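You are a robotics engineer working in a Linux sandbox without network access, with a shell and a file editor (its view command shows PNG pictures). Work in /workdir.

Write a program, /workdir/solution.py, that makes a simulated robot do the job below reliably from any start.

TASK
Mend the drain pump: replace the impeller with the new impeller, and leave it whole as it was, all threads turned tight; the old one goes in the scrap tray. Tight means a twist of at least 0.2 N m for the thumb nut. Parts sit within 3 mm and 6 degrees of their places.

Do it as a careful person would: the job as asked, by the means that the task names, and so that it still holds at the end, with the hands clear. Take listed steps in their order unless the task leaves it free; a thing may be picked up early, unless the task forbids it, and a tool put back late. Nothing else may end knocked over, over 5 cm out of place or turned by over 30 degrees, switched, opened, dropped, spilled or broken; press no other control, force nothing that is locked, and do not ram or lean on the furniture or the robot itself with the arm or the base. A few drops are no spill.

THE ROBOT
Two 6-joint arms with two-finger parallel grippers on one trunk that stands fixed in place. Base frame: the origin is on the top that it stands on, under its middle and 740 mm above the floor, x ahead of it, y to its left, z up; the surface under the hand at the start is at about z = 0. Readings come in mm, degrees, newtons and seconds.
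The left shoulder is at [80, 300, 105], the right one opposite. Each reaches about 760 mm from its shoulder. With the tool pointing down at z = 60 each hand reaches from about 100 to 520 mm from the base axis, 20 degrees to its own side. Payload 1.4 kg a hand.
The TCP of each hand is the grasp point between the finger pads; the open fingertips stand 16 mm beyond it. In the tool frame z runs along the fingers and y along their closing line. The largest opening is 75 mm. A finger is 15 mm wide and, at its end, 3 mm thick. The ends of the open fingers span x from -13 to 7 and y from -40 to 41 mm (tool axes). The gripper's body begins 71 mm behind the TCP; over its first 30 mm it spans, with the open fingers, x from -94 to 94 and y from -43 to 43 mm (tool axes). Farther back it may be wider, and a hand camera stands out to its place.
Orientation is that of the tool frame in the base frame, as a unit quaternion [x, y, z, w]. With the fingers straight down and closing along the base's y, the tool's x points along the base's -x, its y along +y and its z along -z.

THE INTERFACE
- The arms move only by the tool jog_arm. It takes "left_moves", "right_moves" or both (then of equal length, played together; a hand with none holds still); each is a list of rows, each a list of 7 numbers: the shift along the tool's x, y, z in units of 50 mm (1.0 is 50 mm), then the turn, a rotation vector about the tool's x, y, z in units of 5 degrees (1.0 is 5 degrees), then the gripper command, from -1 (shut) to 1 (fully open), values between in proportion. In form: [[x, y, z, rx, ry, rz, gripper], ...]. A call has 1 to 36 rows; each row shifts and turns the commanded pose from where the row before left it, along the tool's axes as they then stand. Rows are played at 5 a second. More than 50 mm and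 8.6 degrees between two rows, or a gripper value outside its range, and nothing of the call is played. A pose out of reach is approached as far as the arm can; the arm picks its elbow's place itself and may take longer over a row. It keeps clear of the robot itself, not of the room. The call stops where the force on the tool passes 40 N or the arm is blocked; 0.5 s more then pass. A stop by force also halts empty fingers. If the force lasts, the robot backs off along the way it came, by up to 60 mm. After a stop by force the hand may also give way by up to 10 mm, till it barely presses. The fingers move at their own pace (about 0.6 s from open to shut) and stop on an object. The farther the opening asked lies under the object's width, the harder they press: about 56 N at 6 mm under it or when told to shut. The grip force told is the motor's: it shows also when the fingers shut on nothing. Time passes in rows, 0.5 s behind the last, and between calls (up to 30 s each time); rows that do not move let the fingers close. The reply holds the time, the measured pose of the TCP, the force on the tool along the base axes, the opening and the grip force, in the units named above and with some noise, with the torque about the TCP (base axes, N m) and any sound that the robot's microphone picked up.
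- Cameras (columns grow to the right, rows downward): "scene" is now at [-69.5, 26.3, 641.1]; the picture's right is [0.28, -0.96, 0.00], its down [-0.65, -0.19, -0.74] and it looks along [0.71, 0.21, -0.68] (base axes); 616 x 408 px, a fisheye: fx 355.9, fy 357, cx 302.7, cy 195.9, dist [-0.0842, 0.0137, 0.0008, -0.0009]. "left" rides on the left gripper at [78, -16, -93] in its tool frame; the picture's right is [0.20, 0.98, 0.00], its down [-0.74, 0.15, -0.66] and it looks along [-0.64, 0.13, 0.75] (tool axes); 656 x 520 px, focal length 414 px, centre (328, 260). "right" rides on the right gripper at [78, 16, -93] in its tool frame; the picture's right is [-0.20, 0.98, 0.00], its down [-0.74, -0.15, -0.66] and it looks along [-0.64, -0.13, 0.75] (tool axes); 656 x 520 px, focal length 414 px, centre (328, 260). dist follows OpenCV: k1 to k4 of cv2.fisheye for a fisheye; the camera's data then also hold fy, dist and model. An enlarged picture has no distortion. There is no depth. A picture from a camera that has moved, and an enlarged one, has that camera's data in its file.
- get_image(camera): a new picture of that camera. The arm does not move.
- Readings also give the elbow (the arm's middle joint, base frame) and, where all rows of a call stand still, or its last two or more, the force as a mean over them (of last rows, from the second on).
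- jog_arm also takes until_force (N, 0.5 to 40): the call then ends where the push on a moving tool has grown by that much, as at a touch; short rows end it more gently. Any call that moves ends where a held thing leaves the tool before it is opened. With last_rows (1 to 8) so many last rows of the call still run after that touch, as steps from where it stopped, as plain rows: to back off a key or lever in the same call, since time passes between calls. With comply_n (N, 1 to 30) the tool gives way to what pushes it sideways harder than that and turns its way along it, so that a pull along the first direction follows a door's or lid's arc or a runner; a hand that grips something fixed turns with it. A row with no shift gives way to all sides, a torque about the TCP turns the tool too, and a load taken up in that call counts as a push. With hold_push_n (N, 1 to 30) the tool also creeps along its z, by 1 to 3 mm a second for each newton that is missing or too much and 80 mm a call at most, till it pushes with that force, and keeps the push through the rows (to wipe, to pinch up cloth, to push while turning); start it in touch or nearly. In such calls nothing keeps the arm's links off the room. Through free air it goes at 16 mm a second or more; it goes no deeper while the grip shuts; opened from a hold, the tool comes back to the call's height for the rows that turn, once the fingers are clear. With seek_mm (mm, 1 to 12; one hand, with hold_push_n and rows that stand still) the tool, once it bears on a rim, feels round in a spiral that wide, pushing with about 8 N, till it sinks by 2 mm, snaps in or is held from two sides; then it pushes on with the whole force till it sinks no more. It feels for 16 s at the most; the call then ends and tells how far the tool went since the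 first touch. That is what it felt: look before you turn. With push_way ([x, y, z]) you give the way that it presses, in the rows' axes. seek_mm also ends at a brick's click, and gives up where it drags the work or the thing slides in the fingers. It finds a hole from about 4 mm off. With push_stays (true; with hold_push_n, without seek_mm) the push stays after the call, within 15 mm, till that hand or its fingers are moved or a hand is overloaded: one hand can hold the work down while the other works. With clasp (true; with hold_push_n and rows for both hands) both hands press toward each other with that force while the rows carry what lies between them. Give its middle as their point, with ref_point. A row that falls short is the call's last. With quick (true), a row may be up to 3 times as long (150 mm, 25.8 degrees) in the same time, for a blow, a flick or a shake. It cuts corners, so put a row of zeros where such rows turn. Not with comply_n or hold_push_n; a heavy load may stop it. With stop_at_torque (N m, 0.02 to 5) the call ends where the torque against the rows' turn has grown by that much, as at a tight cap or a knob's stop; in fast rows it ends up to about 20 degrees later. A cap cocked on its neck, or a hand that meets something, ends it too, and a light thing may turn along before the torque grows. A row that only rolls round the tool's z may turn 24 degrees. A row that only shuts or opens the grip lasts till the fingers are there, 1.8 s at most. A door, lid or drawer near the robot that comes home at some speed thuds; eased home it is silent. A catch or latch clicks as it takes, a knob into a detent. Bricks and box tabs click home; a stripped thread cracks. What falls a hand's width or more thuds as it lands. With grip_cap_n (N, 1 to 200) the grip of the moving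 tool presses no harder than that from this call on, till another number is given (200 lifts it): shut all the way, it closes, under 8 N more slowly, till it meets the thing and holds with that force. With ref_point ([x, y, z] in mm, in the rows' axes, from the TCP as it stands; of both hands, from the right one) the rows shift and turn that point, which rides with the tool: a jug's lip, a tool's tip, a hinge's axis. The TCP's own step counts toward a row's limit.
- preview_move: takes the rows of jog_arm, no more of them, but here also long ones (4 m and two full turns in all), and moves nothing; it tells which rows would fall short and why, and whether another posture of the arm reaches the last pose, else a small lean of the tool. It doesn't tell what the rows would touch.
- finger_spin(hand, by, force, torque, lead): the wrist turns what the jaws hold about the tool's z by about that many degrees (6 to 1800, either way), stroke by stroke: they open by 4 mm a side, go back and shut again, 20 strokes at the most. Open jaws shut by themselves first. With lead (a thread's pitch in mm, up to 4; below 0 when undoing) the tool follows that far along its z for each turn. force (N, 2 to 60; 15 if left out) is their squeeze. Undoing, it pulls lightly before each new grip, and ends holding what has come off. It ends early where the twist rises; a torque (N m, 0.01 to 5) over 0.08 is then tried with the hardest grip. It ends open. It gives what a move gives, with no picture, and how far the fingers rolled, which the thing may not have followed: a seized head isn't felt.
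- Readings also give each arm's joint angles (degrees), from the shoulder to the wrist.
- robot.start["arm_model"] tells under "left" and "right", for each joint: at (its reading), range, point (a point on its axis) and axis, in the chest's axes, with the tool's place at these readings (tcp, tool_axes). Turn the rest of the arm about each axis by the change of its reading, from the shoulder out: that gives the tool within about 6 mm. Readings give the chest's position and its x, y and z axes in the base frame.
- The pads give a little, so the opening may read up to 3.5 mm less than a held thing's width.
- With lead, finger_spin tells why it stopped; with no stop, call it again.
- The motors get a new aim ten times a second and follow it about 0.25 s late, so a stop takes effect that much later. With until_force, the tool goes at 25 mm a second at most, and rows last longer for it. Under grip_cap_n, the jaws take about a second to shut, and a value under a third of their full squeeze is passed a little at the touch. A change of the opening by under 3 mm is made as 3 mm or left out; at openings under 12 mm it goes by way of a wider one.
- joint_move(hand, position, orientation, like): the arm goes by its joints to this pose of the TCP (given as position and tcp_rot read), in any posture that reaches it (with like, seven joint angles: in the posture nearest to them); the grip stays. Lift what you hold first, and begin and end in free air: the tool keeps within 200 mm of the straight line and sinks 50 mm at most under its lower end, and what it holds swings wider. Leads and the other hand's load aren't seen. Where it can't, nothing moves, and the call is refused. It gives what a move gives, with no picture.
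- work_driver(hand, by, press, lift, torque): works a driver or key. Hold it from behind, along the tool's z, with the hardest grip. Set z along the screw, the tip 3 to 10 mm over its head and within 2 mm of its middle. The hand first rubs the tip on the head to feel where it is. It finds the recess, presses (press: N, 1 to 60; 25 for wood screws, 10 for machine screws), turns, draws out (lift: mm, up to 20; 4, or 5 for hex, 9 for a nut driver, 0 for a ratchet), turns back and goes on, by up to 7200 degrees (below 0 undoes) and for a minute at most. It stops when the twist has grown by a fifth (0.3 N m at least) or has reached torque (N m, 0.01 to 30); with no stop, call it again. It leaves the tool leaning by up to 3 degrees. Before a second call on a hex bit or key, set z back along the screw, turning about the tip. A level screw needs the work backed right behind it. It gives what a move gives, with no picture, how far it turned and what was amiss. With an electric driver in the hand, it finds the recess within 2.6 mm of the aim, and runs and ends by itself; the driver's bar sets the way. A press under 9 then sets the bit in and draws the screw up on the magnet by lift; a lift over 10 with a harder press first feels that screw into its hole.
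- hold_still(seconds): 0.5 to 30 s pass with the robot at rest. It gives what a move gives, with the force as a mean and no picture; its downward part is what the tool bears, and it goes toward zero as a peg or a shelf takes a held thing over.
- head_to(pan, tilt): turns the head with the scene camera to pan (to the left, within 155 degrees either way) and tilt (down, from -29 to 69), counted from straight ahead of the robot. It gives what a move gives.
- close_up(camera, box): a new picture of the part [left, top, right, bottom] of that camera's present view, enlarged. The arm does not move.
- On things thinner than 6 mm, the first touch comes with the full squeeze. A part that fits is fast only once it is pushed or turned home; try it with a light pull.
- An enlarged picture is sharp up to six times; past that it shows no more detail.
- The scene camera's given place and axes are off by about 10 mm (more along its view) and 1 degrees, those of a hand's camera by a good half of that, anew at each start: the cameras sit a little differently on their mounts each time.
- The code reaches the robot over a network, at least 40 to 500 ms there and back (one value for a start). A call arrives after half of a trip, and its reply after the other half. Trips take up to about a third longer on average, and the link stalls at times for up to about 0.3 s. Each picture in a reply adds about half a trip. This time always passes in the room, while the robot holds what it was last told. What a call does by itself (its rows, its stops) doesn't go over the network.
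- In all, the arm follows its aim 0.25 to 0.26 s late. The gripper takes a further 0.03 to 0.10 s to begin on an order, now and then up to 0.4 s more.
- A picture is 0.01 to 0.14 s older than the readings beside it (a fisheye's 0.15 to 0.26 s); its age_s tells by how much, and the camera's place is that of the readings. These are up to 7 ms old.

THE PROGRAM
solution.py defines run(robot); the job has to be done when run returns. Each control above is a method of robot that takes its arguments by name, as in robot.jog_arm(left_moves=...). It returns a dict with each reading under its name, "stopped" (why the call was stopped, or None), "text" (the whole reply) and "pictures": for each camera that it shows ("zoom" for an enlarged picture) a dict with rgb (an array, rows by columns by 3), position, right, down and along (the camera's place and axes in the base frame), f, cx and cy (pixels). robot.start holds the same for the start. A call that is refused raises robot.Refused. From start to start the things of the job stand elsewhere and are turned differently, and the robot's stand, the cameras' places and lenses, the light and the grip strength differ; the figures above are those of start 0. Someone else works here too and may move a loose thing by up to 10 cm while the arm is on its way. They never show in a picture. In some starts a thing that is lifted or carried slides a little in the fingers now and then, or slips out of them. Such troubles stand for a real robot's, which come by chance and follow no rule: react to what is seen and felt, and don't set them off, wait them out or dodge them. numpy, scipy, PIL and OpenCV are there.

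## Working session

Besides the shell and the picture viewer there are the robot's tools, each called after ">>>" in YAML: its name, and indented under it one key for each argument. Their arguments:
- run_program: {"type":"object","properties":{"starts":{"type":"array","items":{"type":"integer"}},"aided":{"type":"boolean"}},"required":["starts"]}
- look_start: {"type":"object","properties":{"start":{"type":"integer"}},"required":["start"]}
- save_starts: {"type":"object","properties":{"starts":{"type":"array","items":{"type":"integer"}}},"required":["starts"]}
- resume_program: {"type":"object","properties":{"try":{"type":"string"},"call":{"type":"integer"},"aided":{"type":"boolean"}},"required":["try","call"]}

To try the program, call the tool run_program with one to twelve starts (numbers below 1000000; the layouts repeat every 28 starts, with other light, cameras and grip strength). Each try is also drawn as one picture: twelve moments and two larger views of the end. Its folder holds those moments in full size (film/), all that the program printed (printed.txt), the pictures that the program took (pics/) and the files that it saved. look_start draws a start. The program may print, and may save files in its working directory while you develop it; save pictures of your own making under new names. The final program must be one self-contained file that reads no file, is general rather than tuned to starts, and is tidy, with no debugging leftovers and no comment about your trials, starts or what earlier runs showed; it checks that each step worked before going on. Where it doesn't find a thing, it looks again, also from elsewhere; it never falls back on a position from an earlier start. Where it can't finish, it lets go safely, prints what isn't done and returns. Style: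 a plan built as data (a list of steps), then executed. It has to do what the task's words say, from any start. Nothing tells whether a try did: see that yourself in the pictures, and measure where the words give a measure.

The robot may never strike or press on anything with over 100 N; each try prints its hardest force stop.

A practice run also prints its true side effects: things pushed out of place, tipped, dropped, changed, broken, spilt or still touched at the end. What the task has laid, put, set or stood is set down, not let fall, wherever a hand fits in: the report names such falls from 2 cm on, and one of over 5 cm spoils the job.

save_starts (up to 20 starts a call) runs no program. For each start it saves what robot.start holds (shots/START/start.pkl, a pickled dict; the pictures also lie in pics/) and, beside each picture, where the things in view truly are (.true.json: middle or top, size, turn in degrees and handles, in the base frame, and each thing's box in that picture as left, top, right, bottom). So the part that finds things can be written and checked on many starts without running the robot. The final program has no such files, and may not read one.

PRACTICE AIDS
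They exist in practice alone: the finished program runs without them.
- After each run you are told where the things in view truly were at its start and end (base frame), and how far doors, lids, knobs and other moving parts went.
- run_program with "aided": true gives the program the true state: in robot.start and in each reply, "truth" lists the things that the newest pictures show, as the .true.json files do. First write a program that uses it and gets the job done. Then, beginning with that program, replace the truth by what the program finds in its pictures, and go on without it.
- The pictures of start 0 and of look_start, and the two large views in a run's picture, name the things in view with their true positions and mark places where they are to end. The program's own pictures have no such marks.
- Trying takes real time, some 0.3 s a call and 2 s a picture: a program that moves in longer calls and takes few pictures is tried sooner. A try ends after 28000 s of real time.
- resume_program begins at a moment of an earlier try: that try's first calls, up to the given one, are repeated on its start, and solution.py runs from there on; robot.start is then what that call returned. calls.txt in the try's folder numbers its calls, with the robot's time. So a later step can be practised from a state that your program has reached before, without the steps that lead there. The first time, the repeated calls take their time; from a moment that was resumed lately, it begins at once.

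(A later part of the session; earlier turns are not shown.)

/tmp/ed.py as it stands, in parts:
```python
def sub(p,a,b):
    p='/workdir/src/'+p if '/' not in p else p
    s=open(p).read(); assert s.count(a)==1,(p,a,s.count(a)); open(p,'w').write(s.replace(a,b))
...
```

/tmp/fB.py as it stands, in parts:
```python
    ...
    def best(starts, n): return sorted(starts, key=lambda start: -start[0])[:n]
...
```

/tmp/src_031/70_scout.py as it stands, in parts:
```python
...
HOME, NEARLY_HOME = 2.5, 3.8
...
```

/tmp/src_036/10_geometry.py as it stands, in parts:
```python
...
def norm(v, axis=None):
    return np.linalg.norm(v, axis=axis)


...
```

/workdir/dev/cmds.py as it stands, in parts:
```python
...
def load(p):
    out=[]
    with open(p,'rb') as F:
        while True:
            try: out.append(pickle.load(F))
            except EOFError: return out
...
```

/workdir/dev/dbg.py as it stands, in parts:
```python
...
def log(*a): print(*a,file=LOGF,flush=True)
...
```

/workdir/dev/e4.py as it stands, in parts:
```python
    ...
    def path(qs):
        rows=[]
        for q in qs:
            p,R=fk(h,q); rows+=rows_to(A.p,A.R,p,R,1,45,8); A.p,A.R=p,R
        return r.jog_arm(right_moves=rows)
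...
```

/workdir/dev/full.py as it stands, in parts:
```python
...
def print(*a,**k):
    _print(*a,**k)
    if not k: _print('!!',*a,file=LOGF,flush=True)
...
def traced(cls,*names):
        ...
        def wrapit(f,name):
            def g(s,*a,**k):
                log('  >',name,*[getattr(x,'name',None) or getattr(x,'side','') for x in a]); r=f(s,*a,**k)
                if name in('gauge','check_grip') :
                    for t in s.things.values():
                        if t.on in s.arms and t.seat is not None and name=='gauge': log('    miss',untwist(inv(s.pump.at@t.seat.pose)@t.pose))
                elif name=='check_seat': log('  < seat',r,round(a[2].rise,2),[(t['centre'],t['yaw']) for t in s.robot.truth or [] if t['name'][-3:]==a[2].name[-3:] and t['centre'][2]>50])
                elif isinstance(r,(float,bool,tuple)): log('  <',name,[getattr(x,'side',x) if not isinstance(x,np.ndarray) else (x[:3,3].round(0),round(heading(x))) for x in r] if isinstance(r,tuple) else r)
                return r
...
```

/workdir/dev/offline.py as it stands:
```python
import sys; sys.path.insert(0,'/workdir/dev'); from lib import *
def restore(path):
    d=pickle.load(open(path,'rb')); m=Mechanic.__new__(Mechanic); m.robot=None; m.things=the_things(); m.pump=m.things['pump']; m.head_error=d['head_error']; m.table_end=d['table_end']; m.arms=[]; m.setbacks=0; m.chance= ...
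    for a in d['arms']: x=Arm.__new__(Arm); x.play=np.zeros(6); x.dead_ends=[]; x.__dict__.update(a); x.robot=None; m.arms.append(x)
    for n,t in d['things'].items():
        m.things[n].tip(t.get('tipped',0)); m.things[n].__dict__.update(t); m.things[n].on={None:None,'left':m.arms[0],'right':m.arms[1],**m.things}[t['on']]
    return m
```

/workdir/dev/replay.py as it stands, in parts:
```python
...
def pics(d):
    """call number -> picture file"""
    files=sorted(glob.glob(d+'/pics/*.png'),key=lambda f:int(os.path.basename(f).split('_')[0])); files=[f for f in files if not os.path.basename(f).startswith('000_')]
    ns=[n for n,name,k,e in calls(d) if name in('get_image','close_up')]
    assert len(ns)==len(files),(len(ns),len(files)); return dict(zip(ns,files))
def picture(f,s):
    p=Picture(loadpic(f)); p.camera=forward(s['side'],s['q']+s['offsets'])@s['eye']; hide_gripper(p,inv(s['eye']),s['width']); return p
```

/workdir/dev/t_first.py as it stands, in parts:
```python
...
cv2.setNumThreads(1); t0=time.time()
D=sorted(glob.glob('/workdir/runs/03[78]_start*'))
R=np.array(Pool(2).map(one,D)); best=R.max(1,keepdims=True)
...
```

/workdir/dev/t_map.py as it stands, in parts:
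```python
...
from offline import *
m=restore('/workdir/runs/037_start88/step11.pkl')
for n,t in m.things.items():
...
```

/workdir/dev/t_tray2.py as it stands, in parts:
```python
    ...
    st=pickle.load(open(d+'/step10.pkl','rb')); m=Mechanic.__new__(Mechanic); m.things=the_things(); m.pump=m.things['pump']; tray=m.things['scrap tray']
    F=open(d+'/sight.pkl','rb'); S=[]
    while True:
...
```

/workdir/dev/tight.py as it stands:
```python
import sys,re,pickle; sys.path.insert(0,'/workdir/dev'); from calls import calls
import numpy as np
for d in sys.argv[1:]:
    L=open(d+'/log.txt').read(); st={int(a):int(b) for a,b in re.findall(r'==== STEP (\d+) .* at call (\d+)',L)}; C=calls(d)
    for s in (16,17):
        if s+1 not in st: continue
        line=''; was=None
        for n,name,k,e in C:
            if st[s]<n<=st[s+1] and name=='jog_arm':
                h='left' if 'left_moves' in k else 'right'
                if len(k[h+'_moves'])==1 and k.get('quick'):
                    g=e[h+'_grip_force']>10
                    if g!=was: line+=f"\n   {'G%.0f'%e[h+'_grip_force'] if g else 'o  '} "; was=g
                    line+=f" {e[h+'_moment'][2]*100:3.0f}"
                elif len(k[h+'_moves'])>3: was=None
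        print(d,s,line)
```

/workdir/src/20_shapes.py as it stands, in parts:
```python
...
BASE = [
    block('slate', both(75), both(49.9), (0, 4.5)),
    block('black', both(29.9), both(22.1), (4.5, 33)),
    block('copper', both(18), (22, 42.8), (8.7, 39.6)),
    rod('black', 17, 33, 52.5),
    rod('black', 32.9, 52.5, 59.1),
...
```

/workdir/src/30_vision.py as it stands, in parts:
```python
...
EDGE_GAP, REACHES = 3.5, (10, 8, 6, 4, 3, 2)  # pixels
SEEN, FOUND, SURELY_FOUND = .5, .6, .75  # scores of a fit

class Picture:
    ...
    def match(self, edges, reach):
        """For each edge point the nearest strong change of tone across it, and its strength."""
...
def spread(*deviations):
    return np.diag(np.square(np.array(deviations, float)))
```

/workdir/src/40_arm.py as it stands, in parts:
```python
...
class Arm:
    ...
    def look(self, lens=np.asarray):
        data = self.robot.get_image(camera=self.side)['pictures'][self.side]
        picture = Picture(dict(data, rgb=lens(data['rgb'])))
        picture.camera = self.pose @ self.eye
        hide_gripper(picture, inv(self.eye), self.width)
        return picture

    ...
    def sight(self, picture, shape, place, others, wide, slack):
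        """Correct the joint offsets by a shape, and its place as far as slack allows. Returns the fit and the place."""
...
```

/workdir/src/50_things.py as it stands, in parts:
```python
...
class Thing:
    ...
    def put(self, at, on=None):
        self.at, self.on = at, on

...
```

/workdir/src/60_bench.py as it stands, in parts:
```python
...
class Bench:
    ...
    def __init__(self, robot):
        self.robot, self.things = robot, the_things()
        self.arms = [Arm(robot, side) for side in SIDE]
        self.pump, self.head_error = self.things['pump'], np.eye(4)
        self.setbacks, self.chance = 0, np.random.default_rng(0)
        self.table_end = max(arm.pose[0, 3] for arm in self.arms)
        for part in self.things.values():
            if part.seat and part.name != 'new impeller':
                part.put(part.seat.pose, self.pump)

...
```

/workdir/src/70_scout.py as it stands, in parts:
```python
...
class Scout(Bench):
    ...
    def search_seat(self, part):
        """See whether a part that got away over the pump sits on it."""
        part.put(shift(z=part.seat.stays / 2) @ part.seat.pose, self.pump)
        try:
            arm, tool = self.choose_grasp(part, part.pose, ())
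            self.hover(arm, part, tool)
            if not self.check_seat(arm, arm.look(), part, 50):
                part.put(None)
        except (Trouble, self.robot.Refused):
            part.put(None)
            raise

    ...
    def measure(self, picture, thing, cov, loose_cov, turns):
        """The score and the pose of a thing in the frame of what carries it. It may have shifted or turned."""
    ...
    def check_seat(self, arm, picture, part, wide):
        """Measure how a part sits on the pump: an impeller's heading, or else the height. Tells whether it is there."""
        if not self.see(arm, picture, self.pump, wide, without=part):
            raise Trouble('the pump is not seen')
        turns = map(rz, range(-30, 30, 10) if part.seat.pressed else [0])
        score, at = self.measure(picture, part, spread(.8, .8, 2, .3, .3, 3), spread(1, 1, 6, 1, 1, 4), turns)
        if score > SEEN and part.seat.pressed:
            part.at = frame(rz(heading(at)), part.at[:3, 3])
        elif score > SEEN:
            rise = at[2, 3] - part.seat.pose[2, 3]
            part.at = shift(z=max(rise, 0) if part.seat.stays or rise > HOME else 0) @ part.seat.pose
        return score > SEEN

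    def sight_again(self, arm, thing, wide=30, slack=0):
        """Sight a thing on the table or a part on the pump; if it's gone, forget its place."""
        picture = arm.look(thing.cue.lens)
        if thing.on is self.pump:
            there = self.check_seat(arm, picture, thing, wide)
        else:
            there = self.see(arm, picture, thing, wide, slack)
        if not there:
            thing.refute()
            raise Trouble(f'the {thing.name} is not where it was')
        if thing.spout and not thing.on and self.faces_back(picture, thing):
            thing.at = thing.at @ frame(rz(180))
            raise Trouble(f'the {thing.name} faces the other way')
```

```bash
cd /workdir && cat > dev/t_bare.py <<'EOF'
import sys; sys.path.insert(0,'/workdir/dev'); from replay import *
import offline
def loadall(p):
    out=[]
    with open(p,'rb') as F:
        while True:
            try: out.append(pickle.load(F))
            except EOFError: return out
for d in sorted(glob.glob('/workdir/runs/03[78]_start*')):
    if not os.path.exists(d+'/step12.pkl'): continue
    m=offline.restore(d+'/step11.pkl'); n0=pickle.load(open(d+'/step11.pkl','rb'))['n']; n1=pickle.load(open(d+'/step12.pkl','rb'))['n']
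    P=pics(d); S=[s for s in loadall(d+'/sight.pkl') if s['solids']==len(BASE) and n0<s['n']<n1 and s['fit'][2]>.5]
    S2=[s for s in loadall(d+'/sight.pkl') if s['solids']==len(BASE) and n0<s['n']<n1 and s['width']<20][:2]
    out=[]
    for s in S2:
        p=picture(P[s['n']],s); m.pump.at=s['place']; part=m.things['new impeller']; part.put(part.seat.pose,m.pump)
        sc,at=m.measure(p,part,spread(.8,.8,2,.3,.3,3),spread(1,1,6,1,1,4),map(rz,range(-30,30,10)))
        out.append((s['n'],round(sc,2),round(at[2,3]-64,1),round(norm(at[:2,3]),1)))
    print(d[-12:],out,flush=True)
EOF
python dev/t_bare.py
```

```text
/037_start39 [(351, np.float64(0.26), np.float64(1.0), np.float64(0.3)), (354, np.float64(0.28), np.float64(1.5), np.float64(0.3))]
/037_start40 [(318, np.float64(0.17), np.float64(-0.6), np.float64(0.1)), (321, np.float64(0.27), np.float64(-0.2), np.float64(0.1))]
/037_start41 [(308, 0, np.float64(-0.0), np.float64(0.0)), (311, np.float64(0.19), np.float64(1.1), np.float64(0.3))]
/037_start43 [(318, np.float64(0.19), np.float64(13.2), np.float64(0.7)), (321, np.float64(0.23), np.float64(2.9), np.float64(1.5))]
/037_start65 [(348, np.float64(0.35), np.float64(-3.4), np.float64(0.2)), (351, np.float64(0.34), np.float64(5.0), np.float64(0.3))]
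/037_start72 [(366, 0, np.float64(-0.0), np.float64(0.0)), (369, np.float64(0.32), np.float64(1.3), np.float64(0.8))]
/037_start73 [(311, np.float64(0.33), np.float64(0.7), np.float64(0.2)), (314, np.float64(0.44), np.float64(-0.2), np.float64(0.1))]
/037_start86 [(376, 0, np.float64(0.0), np.float64(0.0)), (379, np.float64(0.29), np.float64(-0.5), np.float64(0.2))]
/037_start88 [(411, np.float64(0.23), np.float64(-6.3), np.float64(0.5)), (414, np.float64(0.27), np.float64(-0.7), np.float64(0.3))]
/037_start91 [(343, 0, np.float64(-0.0), np.float64(0.0)), (346, np.float64(0.3), np.float64(-0.4), np.float64(0.2))]
/037_start94 [(312, 0, np.float64(-0.0), np.float64(0.0)), (315, np.float64(0.3), np.float64(-1.5), np.float64(0.4))]
/037_start98 [(339, 0, np.float64(0.0), np.float64(0.0)), (342, np.float64(0.28), np.float64(-0.3), np.float64(0.2))]
038_start100 [(342, 0, np.float64(0.0), np.float64(0.0)), (345, np.float64(0.28), np.float64(0.1), np.float64(0.1))]
038_start101 [(308, np.float64(0.26), np.float64(0.5), np.float64(0.2)), (311, np.float64(0.22), np.float64(-0.2), np.float64(0.4))]
038_start116 [(367, np.float64(0.33), np.float64(-0.2), np.float64(0.1)), (370, np.float64(0.34), np.float64(0.2), np.float64(0.0))]
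/038_start56 [(328, np.float64(0.34), np.float64(-12.3), np.float64(0.3)), (331, np.float64(0.23), np.float64(0.8), np.float64(0.3))]
/038_start57 [(342, np.float64(0.31), np.float64(-0.5), np.float64(0.3)), (345, np.float64(0.23), np.float64(1.1), np.float64(0.4))]
/038_start59 [(356, np.float64(0.33), np.float64(-0.4), np.float64(0.2)), (359, np.float64(0.24), np.float64(0.8), np.float64(0.2))]
/038_start61 [(310, 0, np.float64(0.0), np.float64(0.0)), (313, np.float64(0.29), np.float64(0.8), np.float64(0.3))]
/038_start62 [(315, np.float64(0.18), np.float64(-0.7), np.float64(0.2)), (318, np.float64(0.14), np.float64(0.7), np.float64(0.3))]
/038_start64 [(356, np.float64(0.4), np.float64(0.0), np.float64(0.1)), (359, np.float64(0.25), np.float64(-0.3), np.float64(0.1))]
/038_start69 [(313, 0, np.float64(0.0), np.float64(0.0)), (316, np.float64(0.35), np.float64(0.0), np.float64(0.1))]
/038_start93 [(354, 0, np.float64(0.0), np.float64(0.0)), (357, np.float64(0.24), np.float64(1.3), np.float64(0.5))]
```

```bash
cd /workdir && cat > /tmp/scores.py <<'EOF'
import re,glob,sys,collections
import numpy as np
R=collections.defaultdict(list)
for d in sorted(glob.glob('runs/03[78]_start*')):
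    L=open(d+'/log.txt').read().split('\n'); step=None; best={}
    for l in L:
        m=re.match(r'==== STEP (\d+)',l)
        if m: step=int(m.group(1))
        m=re.match(r'\s+fit (\d+)\.\d+ (\S+) score (\S+)',l)
        if m and m.group(2) in('sight','measure'):
            k=(step,m.group(2),int(m.group(1))); best[k]=max(best.get(k,0),float(m.group(3)))
    for (s,f,n),v in best.items(): R[s,f].append((v,d[5:],n))
for k in sorted(R):
    v=sorted(R[k]); print(k,len(v),'median',np.median([x[0] for x in v]),[(x[0],x[1][-8:],x[2]) for x in v[:4]])
EOF
python /tmp/scores.py
```

```text
(1, 'sight') 54 median 0.81 [(0.45, '_start67', 48), (0.45, '_start67', 58), (0.46, '_start67', 43), (0.46, '_start67', 68)]
(4, 'measure') 344 median 0.82 [(0.68, '_start91', 111), (0.68, '_start62', 29), (0.68, '_start93', 134), (0.69, '_start41', 54)]
(4, 'sight') 344 median 0.765 [(0.63, '_start41', 31), (0.65, '_start41', 41), (0.65, '_start41', 46), (0.65, '_start41', 50)]
(5, 'measure') 23 median 0.75 [(0.65, '_start57', 97), (0.67, '_start65', 123), (0.68, 'start101', 92), (0.7, '_start72', 135)]
(5, 'sight') 23 median 0.86 [(0.75, '_start57', 112), (0.77, '_start86', 178), (0.79, '_start91', 129), (0.8, '_start72', 149)]
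(6, 'measure') 376 median 0.81 [(0.6, '_start59', 220), (0.62, '_start41', 113), (0.62, '_start56', 195), (0.65, '_start91', 210)]
(6, 'sight') 376 median 0.76 [(0.56, '_start64', 220), (0.57, '_start64', 185), (0.58, '_start64', 151), (0.58, '_start64', 155)]
(7, 'measure') 23 median 0.76 [(0.62, '_start73', 183), (0.63, '_start59', 223), (0.64, '_start98', 192), (0.7, '_start65', 215)]
(7, 'sight') 23 median 0.88 [(0.72, '_start91', 228), (0.75, '_start86', 265), (0.75, '_start59', 239), (0.78, '_start88', 213)]
(8, 'measure') 115 median 0.78 [(0.61, '_start41', 202), (0.62, '_start41', 210), (0.62, '_start73', 215), (0.63, '_start41', 207)]
(8, 'sight') 115 median 0.84 [(0.65, '_start62', 206), (0.69, '_start41', 195), (0.71, '_start65', 240), (0.72, '_start41', 225)]
(9, 'measure') 119 median 0.82 [(0.67, '_start65', 274), (0.7, '_start93', 283), (0.71, '_start39', 261), (0.71, '_start41', 234)]
(9, 'sight') 119 median 0.82 [(0.72, '_start39', 257), (0.72, '_start94', 240), (0.74, '_start72', 292), (0.74, '_start88', 255)]
(10, 'measure') 123 median 0.77 [(0.52, 'start116', 271), (0.54, 'start116', 293), (0.55, 'start101', 269), (0.57, 'start116', 269)]
(10, 'sight') 148 median 0.785 [(0.46, '_start72', 332), (0.52, '_start61', 267), (0.58, 'start100', 329), (0.61, '_start72', 316)]
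(11, 'measure') 232 median 0.76 [(0.49, 'start116', 393), (0.54, '_start41', 349), (0.55, '_start56', 353), (0.58, 'start116', 396)]
(11, 'sight') 290 median 0.79 [(0.01, '_start39', 318), (0.58, '_start94', 325), (0.61, '_start41', 301), (0.61, 'start116', 358)]
(12, 'measure') 173 median 0.8 [(0.64, '_start41', 368), (0.65, '_start41', 388), (0.67, '_start65', 483), (0.67, '_start59', 422)]
(12, 'sight') 219 median 0.84 [(0.57, '_start72', 401), (0.69, '_start59', 400), (0.7, '_start56', 368), (0.71, '_start94', 347)]
(13, 'measure') 185 median 0.75 [(0.57, '_start41', 406), (0.59, '_start73', 411), (0.61, '_start41', 416), (0.62, '_start41', 436)]
(13, 'sight') 237 median 0.79 [(0.06, '_start86', 439), (0.07, '_start93', 473), (0.17, '_start59', 429), (0.58, '_start41', 399)]
(14, 'measure') 544 median 0.78 [(0.57, '_start62', 523), (0.61, '_start86', 491), (0.63, '_start57', 451), (0.63, '_start59', 495)]
(14, 'sight') 603 median 0.79 [(0.01, '_start91', 452), (0.63, '_start39', 554), (0.63, '_start41', 461), (0.64, 'start100', 536)]
(15, 'measure') 575 median 0.78 [(0.63, '_start65', 674), (0.63, '_start65', 676), (0.63, '_start65', 681), (0.63, '_start57', 583)]
(15, 'sight') 625 median 0.74 [(0, '_start94', 547), (0.57, 'start116', 712), (0.59, '_start41', 606), (0.6, '_start41', 621)]
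(16, 'measure') 79 median 0.79 [(0.64, '_start59', 713), (0.68, 'start101', 626), (0.69, '_start39', 963), (0.7, '_start93', 753)]
(16, 'sight') 84 median 0.79 [(0.64, 'start116', 771), (0.64, 'start116', 782), (0.66, 'start101', 634), (0.67, 'start116', 767)]
(17, 'measure') 71 median 0.81 [(0.62, '_start94', 682), (0.7, '_start73', 681), (0.71, '_start64', 777), (0.74, '_start39', 998)]
(17, 'sight') 94 median 0.78 [(0.65, '_start72', 712), (0.67, '_start93', 769), (0.68, '_start41', 698), (0.68, '_start65', 782)]
```

```bash
cd /workdir && cp -r src /tmp/src_038 && PYTHONPATH=dev python - <<'EOF'
from ed import *
sub('30_vision.py',"SEEN, FOUND, SURELY_FOUND = .5, .6, .75  # scores of a fit","GLIMPSED, SEEN, FOUND, SURELY_FOUND = .4, .5, .6, .75  # scores of a fit")
sub('70_scout.py',"""            if not self.check_seat(arm, arm.look(), part, 50):
""","""            if self.check_seat(arm, arm.look(), part, 50) <= SEEN:
""")
sub('70_scout.py','''"""Measure how a part sits on the pump: an impeller's heading, or else the height. Tells whether it is there."""''','''"""Measure how a part sits on the pump: an impeller's heading, or else the height. Returns the fit's score."""''')
sub('70_scout.py',"""if part.seat.stays or rise > HOME else 0) @ part.seat.pose
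        return score > SEEN
""","""if part.seat.stays or rise > HOME else 0) @ part.seat.pose
        return score
""")
sub('70_scout.py',"""            there = self.check_seat(arm, picture, thing, wide)
""","""            # An impeller's vanes show only faintly in soft light.
            there = self.check_seat(arm, picture, thing, wide) > (GLIMPSED if thing.seat.pressed else SEEN)
""")
EOF
sed -i "s/log('  < seat',r,/log('  < seat',round(r,2),/" dev/full.py
./mk.sh && awk 'length>120{print FILENAME": "FNR}' src/*.py
```

```text
(no output)
```

>>> run_program:
  starts: [67,112,114,115,117,119,120,121,122,124,126,127]
  aided: true

```text
start 67: the program ran to its end; ended at 1272 s after 758 calls; force stops 0; side effects: none; picture: runs/039_start67/film.png
truly, at the start (base frame, mm): seal ring middle [250.0, 50.0, 62.0], turned -90.0 degrees; pump volute middle [250.0, 44.0, 80.0], turned -90.0 degrees; lint chamber middle [250.0, 57.0, 112.0], turned -90.0 degrees; new impeller middle [251.0, -79.0, 12.0], turned -7.0 degrees; thumb nut middle [250.0, 96.0, 132.0], turned -90.0 degrees; thumb nut middle [250.0, 4.0, 132.0], turned -90.0 degrees; scrap top [248.0, -233.0, 4.0], turned -79.0 degrees; scrap tray middle [248.0, -233.0, 11.0], turned -79.0 degrees; pump leaflet middle [413.0, 69.0, 133.0], turned -89.0 degrees
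truly, at the end (base frame, mm): pump volute middle [250.0, 45.0, 80.0], turned -90.0 degrees; lint chamber middle [250.0, 58.0, 112.0], turned -90.0 degrees; new impeller middle [250.0, 50.0, 76.0], turned 60.0 degrees; thumb nut middle [250.0, 96.0, 132.0], turned -128.0 degrees; thumb nut middle [250.0, 4.0, 132.0], turned -25.0 degrees; impeller middle [247.0, -232.0, 16.0], turned -149.0 degrees; scrap top [248.0, -233.0, 4.0], turned -79.0 degrees; scrap tray middle [248.0, -233.0, 11.0], turned -79.0 degrees; pump leaflet middle [413.0, 69.0, 133.0], turned -89.0 degrees
The pump has its new impeller and is closed tight; the old one is in the scrap tray.

start 112: the program ran to its end; ended at 1365 s after 743 calls; force stops 0; side effects: none; picture: runs/039_start112/film.png
truly, at the start (base frame, mm): pump volute middle [250.0, 44.0, 80.0], turned -90.0 degrees; lint chamber middle [250.0, 57.0, 112.0], turned -90.0 degrees; new impeller middle [130.0, -131.0, 12.0], turned -48.0 degrees; thumb nut middle [250.0, 96.0, 132.0], turned -90.0 degrees; thumb nut middle [250.0, 4.0, 132.0], turned -90.0 degrees; scrap top [269.0, -249.0, 4.0], turned -51.0 degrees; scrap tray middle [269.0, -249.0, 11.0], turned -51.0 degrees; pump leaflet middle [521.0, 12.0, 133.0], turned -94.0 degrees
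truly, at the end (base frame, mm): seal ring middle [250.0, 50.0, 62.0], turned -90.0 degrees; pump volute middle [250.0, 44.0, 80.0], turned -90.0 degrees; lint chamber middle [249.0, 57.0, 112.0], turned -90.0 degrees; new impeller middle [250.0, 50.0, 76.0], turned 0.0 degrees; thumb nut middle [250.0, 96.0, 132.0], turned -97.0 degrees; thumb nut middle [250.0, 4.0, 132.0], turned -15.0 degrees; impeller middle [268.0, -251.0, 16.0], turned -82.0 degrees; scrap top [269.0, -249.0, 4.0], turned -51.0 degrees; scrap tray middle [269.0, -249.0, 11.0], turned -51.0 degrees
The pump has its new impeller and is closed tight; the old one is in the scrap tray.

start 114: the program ran to its end; ended at 1391 s after 753 calls; force stops 0; side effects: none; picture: runs/039_start114/film.png
truly, at the start (base frame, mm): pump volute middle [200.0, 44.0, 80.0], turned -90.0 degrees; lint chamber middle [200.0, 57.0, 112.0], turned -90.0 degrees; thumb nut middle [200.0, 96.0, 132.0], turned -90.0 degrees; thumb nut middle [200.0, 4.0, 132.0], turned -90.0 degrees; scrap top [141.0, -164.0, 4.0], turned -149.0 degrees; pump leaflet middle [479.0, -19.0, 133.0], turned -90.0 degrees; scrap tray middle [141.0, -164.0, 11.0], turned -149.0 degrees
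truly, at the end (base frame, mm): seal ring middle [201.0, 50.0, 62.0], turned -90.0 degrees; pump volute middle [200.0, 44.0, 80.0], turned -90.0 degrees; lint chamber middle [200.0, 57.0, 112.0], turned -90.0 degrees; new impeller middle [200.0, 50.0, 76.0], turned 179.0 degrees; thumb nut middle [200.0, 96.0, 132.0], turned -118.0 degrees; thumb nut middle [200.0, 4.0, 132.0], turned -73.0 degrees; impeller middle [141.0, -164.0, 16.0], turned -128.0 degrees; scrap top [141.0, -164.0, 4.0], turned -149.0 degrees; scrap tray middle [141.0, -164.0, 11.0], turned -149.0 degrees
The pump has its new impeller and is closed tight; the old one is in the scrap tray.

start 115: the program ran to its end; ended at 1646 s after 799 calls; force stops 0; side effects: none; picture: runs/039_start115/film.png
truly, at the start (base frame, mm): pump volute middle [250.0, 44.0, 80.0], turned -90.0 degrees; lint chamber middle [250.0, 57.0, 112.0], turned -90.0 degrees; new impeller middle [46.0, -100.0, 12.0], turned 122.0 degrees; thumb nut middle [250.0, 96.0, 132.0], turned -90.0 degrees; thumb nut middle [250.0, 4.0, 132.0], turned -90.0 degrees; scrap top [152.0, -140.0, 4.0], turned 171.0 degrees; pump leaflet middle [503.0, 146.0, 133.0], turned -94.0 degrees; scrap tray middle [152.0, -140.0, 11.0], turned 171.0 degrees
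truly, at the end (base frame, mm): pump volute middle [249.0, 44.0, 80.0], turned -90.0 degrees; lint chamber middle [250.0, 57.0, 112.0], turned -91.0 degrees; thumb nut middle [250.0, 96.0, 132.0], turned -96.0 degrees; thumb nut middle [250.0, 4.0, 132.0], turned 1.0 degrees; impeller middle [152.0, -143.0, 16.0], turned -29.0 degrees; scrap top [152.0, -140.0, 4.0], turned 171.0 degrees; scrap tray middle [152.0, -140.0, 11.0], turned 171.0 degrees; pump leaflet middle [503.0, 146.0, 133.0], turned -94.0 degrees
run down second thumb nut: the second thumb nut is not where it was
The pump has its new impeller and is closed tight; the old one is in the scrap tray.

start 117: the program ran to its end; ended at 1269 s after 668 calls; force stops 0; side effects: none; picture: runs/039_start117/film.png
truly, at the start (base frame, mm): seal ring middle [250.0, 150.0, 62.0], turned -90.0 degrees; pump volute middle [250.0, 144.0, 80.0], turned -90.0 degrees; lint chamber middle [250.0, 157.0, 112.0], turned -90.0 degrees; new impeller middle [148.0, -9.0, 12.0], turned -61.0 degrees; thumb nut middle [250.0, 196.0, 132.0], turned -90.0 degrees; thumb nut middle [250.0, 104.0, 132.0], turned -90.0 degrees; scrap top [230.0, -130.0, 4.0], turned -112.0 degrees; pump leaflet middle [512.0, 26.0, 133.0], turned -82.0 degrees; scrap tray middle [230.0, -130.0, 11.0], turned -112.0 degrees
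truly, at the end (base frame, mm): seal ring middle [249.0, 150.0, 62.0], turned -90.0 degrees; pump volute middle [250.0, 144.0, 80.0], turned -90.0 degrees; lint chamber middle [250.0, 157.0, 112.0], turned -91.0 degrees; new impeller middle [250.0, 150.0, 76.0], turned -60.0 degrees; thumb nut middle [250.0, 196.0, 132.0], turned -94.0 degrees; thumb nut middle [250.0, 104.0, 132.0], turned -35.0 degrees; impeller middle [229.0, -131.0, 16.0], turned -92.0 degrees; scrap top [230.0, -130.0, 4.0], turned -112.0 degrees; scrap tray middle [230.0, -130.0, 11.0], turned -112.0 degrees
scrap old impeller, scrap tray: the old impeller has to be taken another way
The pump has its new impeller and is closed tight; the old one is in the scrap tray.

start 119: the program ran to its end; ended at 1447 s after 691 calls; force stops 0; side effects: none; picture: runs/039_start119/film.png
truly, at the start (base frame, mm): pump volute middle [250.0, 44.0, 80.0], turned -90.0 degrees; lint chamber middle [250.0, 57.0, 112.0], turned -90.0 degrees; new impeller middle [63.0, -88.0, 12.0], turned 0.0 degrees; thumb nut middle [250.0, 96.0, 132.0], turned -90.0 degrees; thumb nut middle [250.0, 4.0, 132.0], turned -90.0 degrees; scrap top [233.0, -228.0, 4.0], turned -92.0 degrees; scrap tray middle [233.0, -228.0, 11.0], turned -92.0 degrees; pump leaflet middle [541.0, 42.0, 133.0], turned -85.0 degrees
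truly, at the end (base frame, mm): pump volute middle [250.0, 44.0, 80.0], turned -91.0 degrees; lint chamber middle [250.0, 57.0, 112.0], turned -91.0 degrees; new impeller middle [250.0, 50.0, 76.0], turned 60.0 degrees; thumb nut middle [250.0, 96.0, 132.0], turned -124.0 degrees; thumb nut middle [250.0, 4.0, 133.0], turned 3.0 degrees; impeller middle [233.0, -227.0, 16.0], turned -162.0 degrees; scrap top [233.0, -228.0, 4.0], turned -92.0 degrees; scrap tray middle [233.0, -228.0, 11.0], turned -92.0 degrees
The pump has its new impeller and is closed tight; the old one is in the scrap tray.

start 120: the program ran to its end; ended at 1255 s after 715 calls; force stops 0; side effects: none; picture: runs/039_start120/film.png
truly, at the start (base frame, mm): seal ring middle [250.0, 50.0, 62.0], turned -90.0 degrees; pump volute middle [250.0, 44.0, 80.0], turned -90.0 degrees; lint chamber middle [250.0, 57.0, 112.0], turned -90.0 degrees; new impeller middle [82.0, -53.0, 12.0], turned 31.0 degrees; thumb nut middle [250.0, 96.0, 132.0], turned -90.0 degrees; thumb nut middle [250.0, 4.0, 132.0], turned -90.0 degrees; scrap top [251.0, -133.0, 4.0], turned -96.0 degrees; pump leaflet middle [512.0, 72.0, 133.0], turned -103.0 degrees; scrap tray middle [251.0, -133.0, 11.0], turned -96.0 degrees
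truly, at the end (base frame, mm): seal ring middle [250.0, 49.0, 62.0], turned -90.0 degrees; pump volute middle [250.0, 44.0, 80.0], turned -90.0 degrees; lint chamber middle [250.0, 57.0, 112.0], turned -91.0 degrees; new impeller middle [250.0, 50.0, 76.0], turned -60.0 degrees; thumb nut middle [250.0, 96.0, 132.0], turned -130.0 degrees; thumb nut middle [250.0, 4.0, 132.0], turned -33.0 degrees; impeller middle [249.0, -134.0, 16.0], turned -124.0 degrees; scrap top [251.0, -133.0, 4.0], turned -96.0 degrees; scrap tray middle [251.0, -133.0, 11.0], turned -96.0 degrees; pump leaflet middle [512.0, 72.0, 133.0], turned -103.0 degrees
The pump has its new impeller and is closed tight; the old one is in the scrap tray.

start 121: the program ran to its end; ended at 2125 s after 808 calls; force stops 0; side effects: none; picture: runs/039_start121/film.png
truly, at the start (base frame, mm): pump volute middle [100.0, -94.0, 80.0], turned 90.0 degrees; lint chamber middle [100.0, -107.0, 112.0], turned 90.0 degrees; new impeller middle [-12.0, -121.0, 12.0], turned 108.0 degrees; thumb nut middle [100.0, -146.0, 132.0], turned 90.0 degrees; thumb nut middle [100.0, -54.0, 132.0], turned 90.0 degrees; scrap top [253.0, 97.0, 4.0], turned -14.0 degrees; scrap tray middle [253.0, 97.0, 11.0], turned -14.0 degrees
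truly, at the end (base frame, mm): seal ring middle [101.0, -100.0, 62.0], turned 90.0 degrees; pump volute middle [101.0, -94.0, 80.0], turned 90.0 degrees; lint chamber middle [100.0, -107.0, 112.0], turned 89.0 degrees; new impeller middle [100.0, -100.0, 76.0], turned 59.0 degrees; thumb nut middle [100.0, -146.0, 132.0], turned 36.0 degrees; thumb nut middle [100.0, -54.0, 132.0], turned 162.0 degrees; impeller middle [253.0, 96.0, 16.0], turned 136.0 degrees; scrap top [253.0, 97.0, 4.0], turned -14.0 degrees; scrap tray middle [253.0, 97.0, 11.0], turned -14.0 degrees
fit new impeller: the new impeller does not snap home
The pump has its new impeller and is closed tight; the old one is in the scrap tray.

start 122: the program ran to its end; ended at 1295 s after 679 calls; force stops 0; side effects: none; picture: runs/039_start122/film.png
truly, at the start (base frame, mm): pump volute middle [250.0, 144.0, 80.0], turned -90.0 degrees; lint chamber middle [250.0, 157.0, 112.0], turned -90.0 degrees; new impeller middle [264.0, -5.0, 12.0], turned 172.0 degrees; thumb nut middle [250.0, 196.0, 132.0], turned -90.0 degrees; thumb nut middle [250.0, 104.0, 132.0], turned -90.0 degrees; scrap top [128.0, 61.0, 4.0], turned 108.0 degrees; pump leaflet middle [461.0, 205.0, 133.0], turned -100.0 degrees; scrap tray middle [128.0, 61.0, 11.0], turned 108.0 degrees
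truly, at the end (base frame, mm): pump volute middle [250.0, 144.0, 80.0], turned -91.0 degrees; lint chamber middle [250.0, 157.0, 112.0], turned -91.0 degrees; new impeller middle [250.0, 150.0, 76.0], turned 60.0 degrees; thumb nut middle [250.0, 196.0, 132.0], turned -118.0 degrees; thumb nut middle [250.0, 104.0, 133.0], turned -97.0 degrees; impeller middle [128.0, 60.0, 16.0], turned -62.0 degrees; scrap top [128.0, 61.0, 4.0], turned 108.0 degrees; pump leaflet middle [461.0, 205.0, 133.0], turned -100.0 degrees; scrap tray middle [128.0, 61.0, 11.0], turned 108.0 degrees
scrap old impeller, scrap tray: the old impeller has to be taken another way
The pump has its new impeller and is closed tight; the old one is in the scrap tray.

start 124: the program ran to its end; ended at 1445 s after 707 calls; force stops 0; side effects: none; picture: runs/039_start124/film.png
truly, at the start (base frame, mm): seal ring middle [250.0, 50.0, 62.0], turned -90.0 degrees; pump volute middle [250.0, 44.0, 80.0], turned -90.0 degrees; lint chamber middle [250.0, 57.0, 112.0], turned -90.0 degrees; new impeller middle [119.0, 102.0, 12.0], turned 35.0 degrees; thumb nut middle [250.0, 96.0, 132.0], turned -90.0 degrees; thumb nut middle [250.0, 4.0, 132.0], turned -90.0 degrees; scrap top [178.0, -109.0, 4.0], turned -76.0 degrees; pump leaflet middle [519.0, 79.0, 133.0], turned -79.0 degrees; scrap tray middle [178.0, -109.0, 11.0], turned -76.0 degrees
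truly, at the end (base frame, mm): seal ring middle [250.0, 50.0, 63.0], turned -90.0 degrees; pump volute middle [250.0, 44.0, 80.0], turned -90.0 degrees; lint chamber middle [250.0, 57.0, 112.0], turned -91.0 degrees; new impeller middle [250.0, 50.0, 76.0], turned 60.0 degrees; thumb nut middle [250.0, 96.0, 132.0], turned -137.0 degrees; thumb nut middle [250.0, 4.0, 133.0], turned -41.0 degrees; impeller middle [178.0, -111.0, 16.0], turned -46.0 degrees; scrap top [178.0, -109.0, 4.0], turned -76.0 degrees; scrap tray middle [178.0, -109.0, 11.0], turned -76.0 degrees; pump leaflet middle [519.0, 79.0, 133.0], turned -79.0 degrees
The pump has its new impeller and is closed tight; the old one is in the scrap tray.

start 126: the program ran to its end; ended at 1377 s after 733 calls; force stops 0; side effects: none; picture: runs/039_start126/film.png
truly, at the start (base frame, mm): pump volute middle [250.0, 44.0, 80.0], turned -90.0 degrees; lint chamber middle [250.0, 57.0, 112.0], turned -90.0 degrees; new impeller middle [282.0, -125.0, 12.0], turned -129.0 degrees; thumb nut middle [250.0, 96.0, 132.0], turned -90.0 degrees; thumb nut middle [250.0, 4.0, 132.0], turned -90.0 degrees; scrap top [171.0, -111.0, 4.0], turned -88.0 degrees; pump leaflet middle [512.0, 105.0, 133.0], turned -75.0 degrees; scrap tray middle [171.0, -111.0, 11.0], turned -88.0 degrees
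truly, at the end (base frame, mm): seal ring middle [250.0, 50.0, 62.0], turned -90.0 degrees; pump volute middle [250.0, 44.0, 80.0], turned -90.0 degrees; lint chamber middle [250.0, 57.0, 112.0], turned -91.0 degrees; thumb nut middle [250.0, 96.0, 132.0], turned -129.0 degrees; thumb nut middle [250.0, 4.0, 133.0], turned 21.0 degrees; impeller middle [170.0, -111.0, 16.0], turned -58.0 degrees; scrap top [171.0, -111.0, 4.0], turned -88.0 degrees; scrap tray middle [171.0, -111.0, 11.0], turned -88.0 degrees; pump leaflet middle [512.0, 105.0, 133.0], turned -75.0 degrees
run down second thumb nut: the second thumb nut is not where it was
The pump has its new impeller and is closed tight; the old one is in the scrap tray.

start 127: the program ran to its end; ended at 1225 s after 685 calls; force stops 0; side effects: none; picture: runs/039_start127/film.png
truly, at the start (base frame, mm): pump volute middle [250.0, -6.0, 80.0], turned -90.0 degrees; lint chamber middle [250.0, 7.0, 112.0], turned -90.0 degrees; new impeller middle [158.0, -270.0, 12.0], turned 89.0 degrees; thumb nut middle [250.0, 46.0, 132.0], turned -90.0 degrees; thumb nut middle [250.0, -46.0, 132.0], turned -90.0 degrees; scrap top [294.0, -227.0, 4.0], turned -113.0 degrees; scrap tray middle [294.0, -227.0, 11.0], turned -113.0 degrees; pump leaflet middle [509.0, -52.0, 133.0], turned -92.0 degrees
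truly, at the end (base frame, mm): seal ring middle [250.0, 0.0, 62.0], turned -90.0 degrees; pump volute middle [250.0, -5.0, 80.0], turned -91.0 degrees; lint chamber middle [250.0, 7.0, 112.0], turned -90.0 degrees; new impeller middle [250.0, 0.0, 76.0], turned -60.0 degrees; thumb nut middle [250.0, 46.0, 132.0], turned -114.0 degrees; thumb nut middle [250.0, -46.0, 132.0], turned -47.0 degrees; impeller middle [293.0, -229.0, 16.0], turned -154.0 degrees; scrap top [294.0, -227.0, 4.0], turned -113.0 degrees; scrap tray middle [294.0, -227.0, 11.0], turned -113.0 degrees; pump leaflet middle [509.0, -52.0, 133.0], turned -92.0 degrees
The pump has its new impeller and is closed tight; the old one is in the scrap tray.
```

```bash
cd /workdir; for s in 115 126 121; do echo "--- $s"; grep -nE "^!!|stopped|heard|REFUSED" runs/039_start$s/log.txt | cut -c1-170; done; for d in runs/039_*; do echo $d snaps $(grep -c "heard: snap" $d/log.txt) pops $(grep -c "heard: pop" $d/log.txt) other $(grep "heard" $d/log.txt | grep -vE "heard: (snap|pop)$" | cut -c1-12,100-200); done; python dev/tight.py runs/039_* 2>&1 | cut -c1-220 | tail -30
```

```text
--- 115
634:#309 t537.3 jog_ar r n1 [249.7, 39.8, 115.9] F [0.5, 0.8, -1.5] [0.13, -0.07, 0.04] w 13.9 52.0  heard: pop
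842:#399 t737.5 jog_ar r n4 [250.6, 31.4, 92.0] F [-0.6, -0.5, 18.1] [0.29, -0.47, -0.02] w 13.7 60.7  heard: snap
1278:#590 t1157.7 jog_ar l n9 [249.0, 107.1, 146.7] F [1.6, -1.7, 1.1] [-0.06, 0.05, -0.14] w 24.2 54.2 {'quick': True, 'stop_at_torque': 0.35} stopped in row 4 (left han
1300:!! run down second thumb nut: the second thumb nut is not where it was
1662:#745 t1564.5 jog_ar l n7 [254.9, 20.2, 147.9] F [0.6, -0.9, 1.5] [0.02, -0.05, -0.08] w 24.7 55.2 {'quick': True, 'stop_at_torque': 0.35} stopped in row 6 (left hand
1772:!! The pump has its new impeller and is closed tight; the old one is in the scrap tray.
--- 126
618:#291 t582.9 jog_ar l n1 [256.3, 52.0, 120.5] F [0.4, -1.2, -1.6] [-0.08, -0.02, 0.02] w 13.9 48.0  heard: pop
766:#361 t702.9 jog_ar r n4 [243.8, 44.7, 94.0] F [-1.5, -1.5, 17.9] [-0.07, -0.07, 0.04] w 13.9 53.5  heard: snap
1170:#556 t1016.1 jog_ar l n10 [251.4, 98.6, 145.3] F [0.7, 0.4, 0.6] [0.02, 0.1, -0.17] w 24.5 48.9 {'quick': True, 'stop_at_torque': 0.35} stopped in row 8 (left hand):
1189:!! run down second thumb nut: the second thumb nut is not where it was
1465:#676 t1308.7 jog_ar l n8 [253.5, 4.0, 148.0] F [0.9, -0.2, 0.9] [0.04, 0.14, -0.08] w 24.2 48.0 {'quick': True, 'stop_at_torque': 0.35} stopped in row 8 (left hand):
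1579:!! The pump has its new impeller and is closed tight; the old one is in the scrap tray.
--- 121
718:#315 t842.7 jog_ar l n1 [93.3, -109.3, 122.4] F [0.5, 0.1, -2.8] [-0.12, 0.0, -0.05] w 14.2 57.4  heard: pop
833:!! fit new impeller: the new impeller does not snap home
992:#428 t1122.0 jog_ar r n2 [96.1, -114.5, 91.2] F [-0.4, 0.7, 19.4] [0.37, -0.21, -0.04] w 14.0 56.0  heard: snap
1497:#641 t1714.0 jog_ar r n6 [99.9, -156.4, 146.4] F [0.4, 0.2, 0.3] [-0.05, 0.0, -0.16] w 24.2 53.3 {'quick': True, 'stop_at_torque': 0.35} stopped in row 5 (right hand
1760:#748 t2008.3 jog_ar r n9 [102.4, -65.7, 148.6] F [-0.8, -0.3, -0.1] [0.11, -0.16, -0.06] w 24.4 53.3 {'quick': True, 'stop_at_torque': 0.35} stopped in row 7 (right 
1884:!! The pump has its new impeller and is closed tight; the old one is in the scrap tray.
runs/039_start112 snaps 1 pops 1 other
runs/039_start114 snaps 1 pops 1 other
runs/039_start115 snaps 1 pops 1 other
runs/039_start117 snaps 1 pops 1 other
runs/039_start119 snaps 1 pops 1 other
runs/039_start120 snaps 1 pops 1 other
runs/039_start121 snaps 1 pops 1 other
runs/039_start122 snaps 1 pops 1 other
runs/039_start124 snaps 1 pops 1 other
runs/039_start126 snaps 1 pops 1 other
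runs/039_start127 snaps 1 pops 1 other
runs/039_start67 snaps 1 pops 1 other
runs/039_start122 16 
   o      7   9   7   8  11
   G52   39  50  44  53
runs/039_start122 17 
   o      5   4   3   9   5
   G50   55  54  35
runs/039_start124 16 
   o      5   6   1   7  10
   G46   45  49  46
runs/039_start124 17 
   o      2   7  10   8  10
   G44   73  54  27
runs/039_start126 16 
   o      5   9   4   9   3
   G49   34  42  51  42
runs/039_start126 17 
   o      5   8   6  10  10
   G52   49  32  37  69
runs/039_start127 16 
   o      5  11   9   7  10
   G48   45  46  40  32  49  63
runs/039_start127 17 
   o      7   7   8   9   9
   G47   53  51  32  38  62  53
runs/039_start67 16 
   o      4   3   5   5   9
   G46   48  61  65
runs/039_start67 17 
   o     -5  -2   8   7   6
   G49   50  32  31  60  50
```

```bash
cd /workdir && for s in 115 126; do echo "--- $s"; n=$(grep -n "^!! run down second" runs/039_start$s/log.txt | cut -d: -f1); sed -n "$((n-9)),$((n+14))p" runs/039_start$s/log.txt | cut -c1-170;  grep -A0 "TRUTH" runs/039_start$s/log.txt | grep -o "('thumb nut'[^)]*)" | uniq | tail -12 | tr '\n' ' '; echo; done
```

```text
--- 115
  > come_down left second thumb nut 
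#595 t1165.7 jog_ar l n9 [233.0, 213.6, 78.2] F [3.9, -1.7, 3.3] [-0.08, 0.15, -0.04] w 41.3 0.2 
#596 t1166.6 joint_ l n0 [232.8, 213.5, 78.2] F [-0.1, -0.1, -1.1] [-0.02, 0.0, 0.03] w 41.3 0.1 {'like': [26.0, -18.0, 0.0, 129.2, 60.4, 100.0, 45.4]}
#597 get_image {'camera': 'left'}
   fit 597.1 sight score 0.77 n 109 moved [ 0.34  0.18 -1.18 -0.18  0.26 -0.02] sd [0.43 0.6  0.89 0.76 0.83 4.21] 0.2s
#598 t1168.3 jog_ar l n3 [234.5, 211.9, 34.8] F [-0.4, 0.0, 2.7] [0.01, 0.07, 0.02] w 41.3 0.1 
#599 get_image {'camera': 'left'}
   fit 599.1 sight score 0.00 n 145 moved [-0.09 -0.7  -0.21 -0.11  0.03 -0.04] sd [3.12 2.   1.73 0.63 0.78 1.39] 0.3s
   fit 599.2 sight score 0.00 n 145 moved [-0.09 -0.7  -0.21 -0.11  0.03 -0.04] sd [3.12 2.   1.73 0.63 0.78 1.39] 1.1s
!! run down second thumb nut: the second thumb nut is not where it was
  > recover
  > withdraw left
#600 t1171.0 jog_ar l n4 [234.1, 212.3, 72.4] F [0.6, 0.8, -2.5] [0.01, -0.03, 0.01] w 41.3 0.0 
  > withdraw right
#601 get_image {'camera': 'left'}
  > search_view second thumb nut left  
  < search_view 0.6
#602 t1174.5 jog_ar l n12 [223.3, 394.6, 147.6] F [0.7, -2.4, 0.5] [0.09, 0.04, 0.11] w 74.9 0.1 
#603 t1179.5 jog_ar r n21 [142.8, 19.6, 168.0] F [1.1, 1.8, 2.7] [-0.02, 0.13, -0.03] w 74.6 0.1 
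#604 get_image {'camera': 'right'}
  > search_view second thumb nut right  
#605 close_up {'camera': 'right', 'box': [337, 95, 504, 261]}
   fit 605.1 examine score 0.62 n 188 moved [-2.83  6.34  0.97  0.54 -0.7  -5.13] sd [0.22 1.15 1.2  0.8  0.9  9.99] 1.3s
   fit 605.1 examine score 0.63 n 187 moved [ 0.08 -0.94  1.06  0.57 -0.6   0.01] sd [0.22 1.18 1.23 0.79 0.93 9.99] 1.3s
('thumb nut', [119.0, 50.0, 8.0], -36.0, 0) ('thumb nut', [238.0, 208.0, 8.0], -82.0, 0) ('thumb nut', [250.0, 96.0, 132.0], -96.0, 0) ('thumb nut', [238.0, 208.0, 8.0], -82.0, 0) ('thumb nut', [250.0, 96.0, 132.0], -96.0, 0) ('thumb nut', [250.0, 4.0, 133.0], 32.0, 0) ('thumb nut', [250.0, 96.0, 132.0], -96.0, 0) ('thumb nut', [250.0, 4.0, 132.0], 1.0, 0) ('thumb nut', [250.0, 96.0, 132.0], -96.0, 0) ('thumb nut', [250.0, 4.0, 132.0], 1.0, 0) ('thumb nut', [250.0, 96.0, 132.0], -96.0, 0) ('thumb nut', [250.0, 4.0, 132.0], 1.0, 0) 
--- 126
  > stand_up second thumb nut
  > choose_grasp second thumb nut  
  < choose_grasp ['left', (array([ 3., -5., 23.]), -60)]
  > come_down left second thumb nut 
#561 t1025.1 jog_ar l n14 [248.1, 211.3, 77.1] F [3.4, -3.3, 2.0] [0.02, 0.17, -0.09] w 41.2 0.1 
#562 t1025.9 joint_ l n0 [247.7, 210.9, 77.0] F [0.8, 0.1, 0.7] [0.0, 0.0, -0.04] w 41.2 0.1 {'like': [25.6, -14.4, 0.0, 127.0, 57.1, 97.1, 26.6]}
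#563 get_image {'camera': 'left'}
   fit 563.1 sight score 0.00 n 106 moved [-0.8   0.63  0.17  0.06  0.02  0.01] sd [6.41 6.53 4.43 1.4  0.92 4.23] 0.3s
   fit 563.2 sight score 0.00 n 107 moved [ 3.87 -4.03 -1.08 -0.37 -0.11 -0.05] sd [3.33 3.02 4.27 1.33 0.91 4.22] 1.5s
!! run down second thumb nut: the second thumb nut is not where it was
  > recover
  > withdraw left
  > withdraw right
#564 get_image {'camera': 'left'}
  > search_view second thumb nut left  
#565 close_up {'camera': 'left', 'box': [317, 134, 554, 371]}
   fit 565.1 examine score 0.20 n 200 moved [11.26 -4.67  7.92  0.12 -0.14 -4.98] sd [ 0.22  1.5   1.36  1.41  1.04 10.  ] 0.8s
   fit 565.1 examine score 0.20 n 200 moved [ 0.2  -9.41  7.86  0.12 -0.15  0.02] sd [ 0.22  1.5   1.35  1.41  1.04 10.  ] 1.8s
   fit 565.1 examine score 0.22 n 175 moved [ 11.85   2.34  -0.59  -0.    -0.08 -61.96] sd [1.48 0.89 1.52 1.48 1.44 2.8 ] 3.0s
   fit 565.1 examine score 0.22 n 175 moved [-0.71  0.44 -0.72  0.01 -0.06 -0.23] sd [1.46 0.88 1.49 1.48 1.44 2.81] 2.3s
   fit 565.1 examine score 0.24 n 332 moved [  9.58 -39.46  34.84  -0.19   1.33  11.84] sd [0.33 1.24 0.99 1.5  0.69 0.85] 5.9s
   fit 565.1 examine score 0.22 n 168 moved [ 0.22 -8.45  2.94  0.01 -0.92 -7.12] sd [0.5  3.75 3.67 1.5  0.64 0.91] 3.6s
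   fit 565.1 examine score 0.16 n 263 moved [ 11.58  -3.77  12.07   0.18  -0.08 149.9 ] sd [ 0.71  1.31  1.3   1.23  1.21 10.  ] 5.4s
   fit 565.1 examine score 0.16 n 261 moved [-5.28 10.87  9.5   0.01 -0.1  90.01] sd [ 1.34  0.69  1.32  1.21  1.25 10.  ] 1.8s
('thumb nut', [127.0, 57.0, 8.0], -61.0, 0) ('thumb nut', [249.0, 209.0, 8.0], 20.0, 0) ('thumb nut', [250.0, 96.0, 132.0], -129.0, 0) ('thumb nut', [249.0, 209.0, 8.0], 20.0, 0) ('thumb nut', [250.0, 96.0, 132.0], -129.0, 0) ('thumb nut', [250.0, 4.0, 133.0], 40.0, 0) ('thumb nut', [250.0, 96.0, 132.0], -129.0, 0) ('thumb nut', [250.0, 4.0, 133.0], 21.0, 0) ('thumb nut', [250.0, 96.0, 132.0], -129.0, 0) ('thumb nut', [250.0, 4.0, 133.0], 21.0, 0) ('thumb nut', [250.0, 96.0, 132.0], -129.0, 0) ('thumb nut', [250.0, 4.0, 133.0], 21.0, 0) 
```

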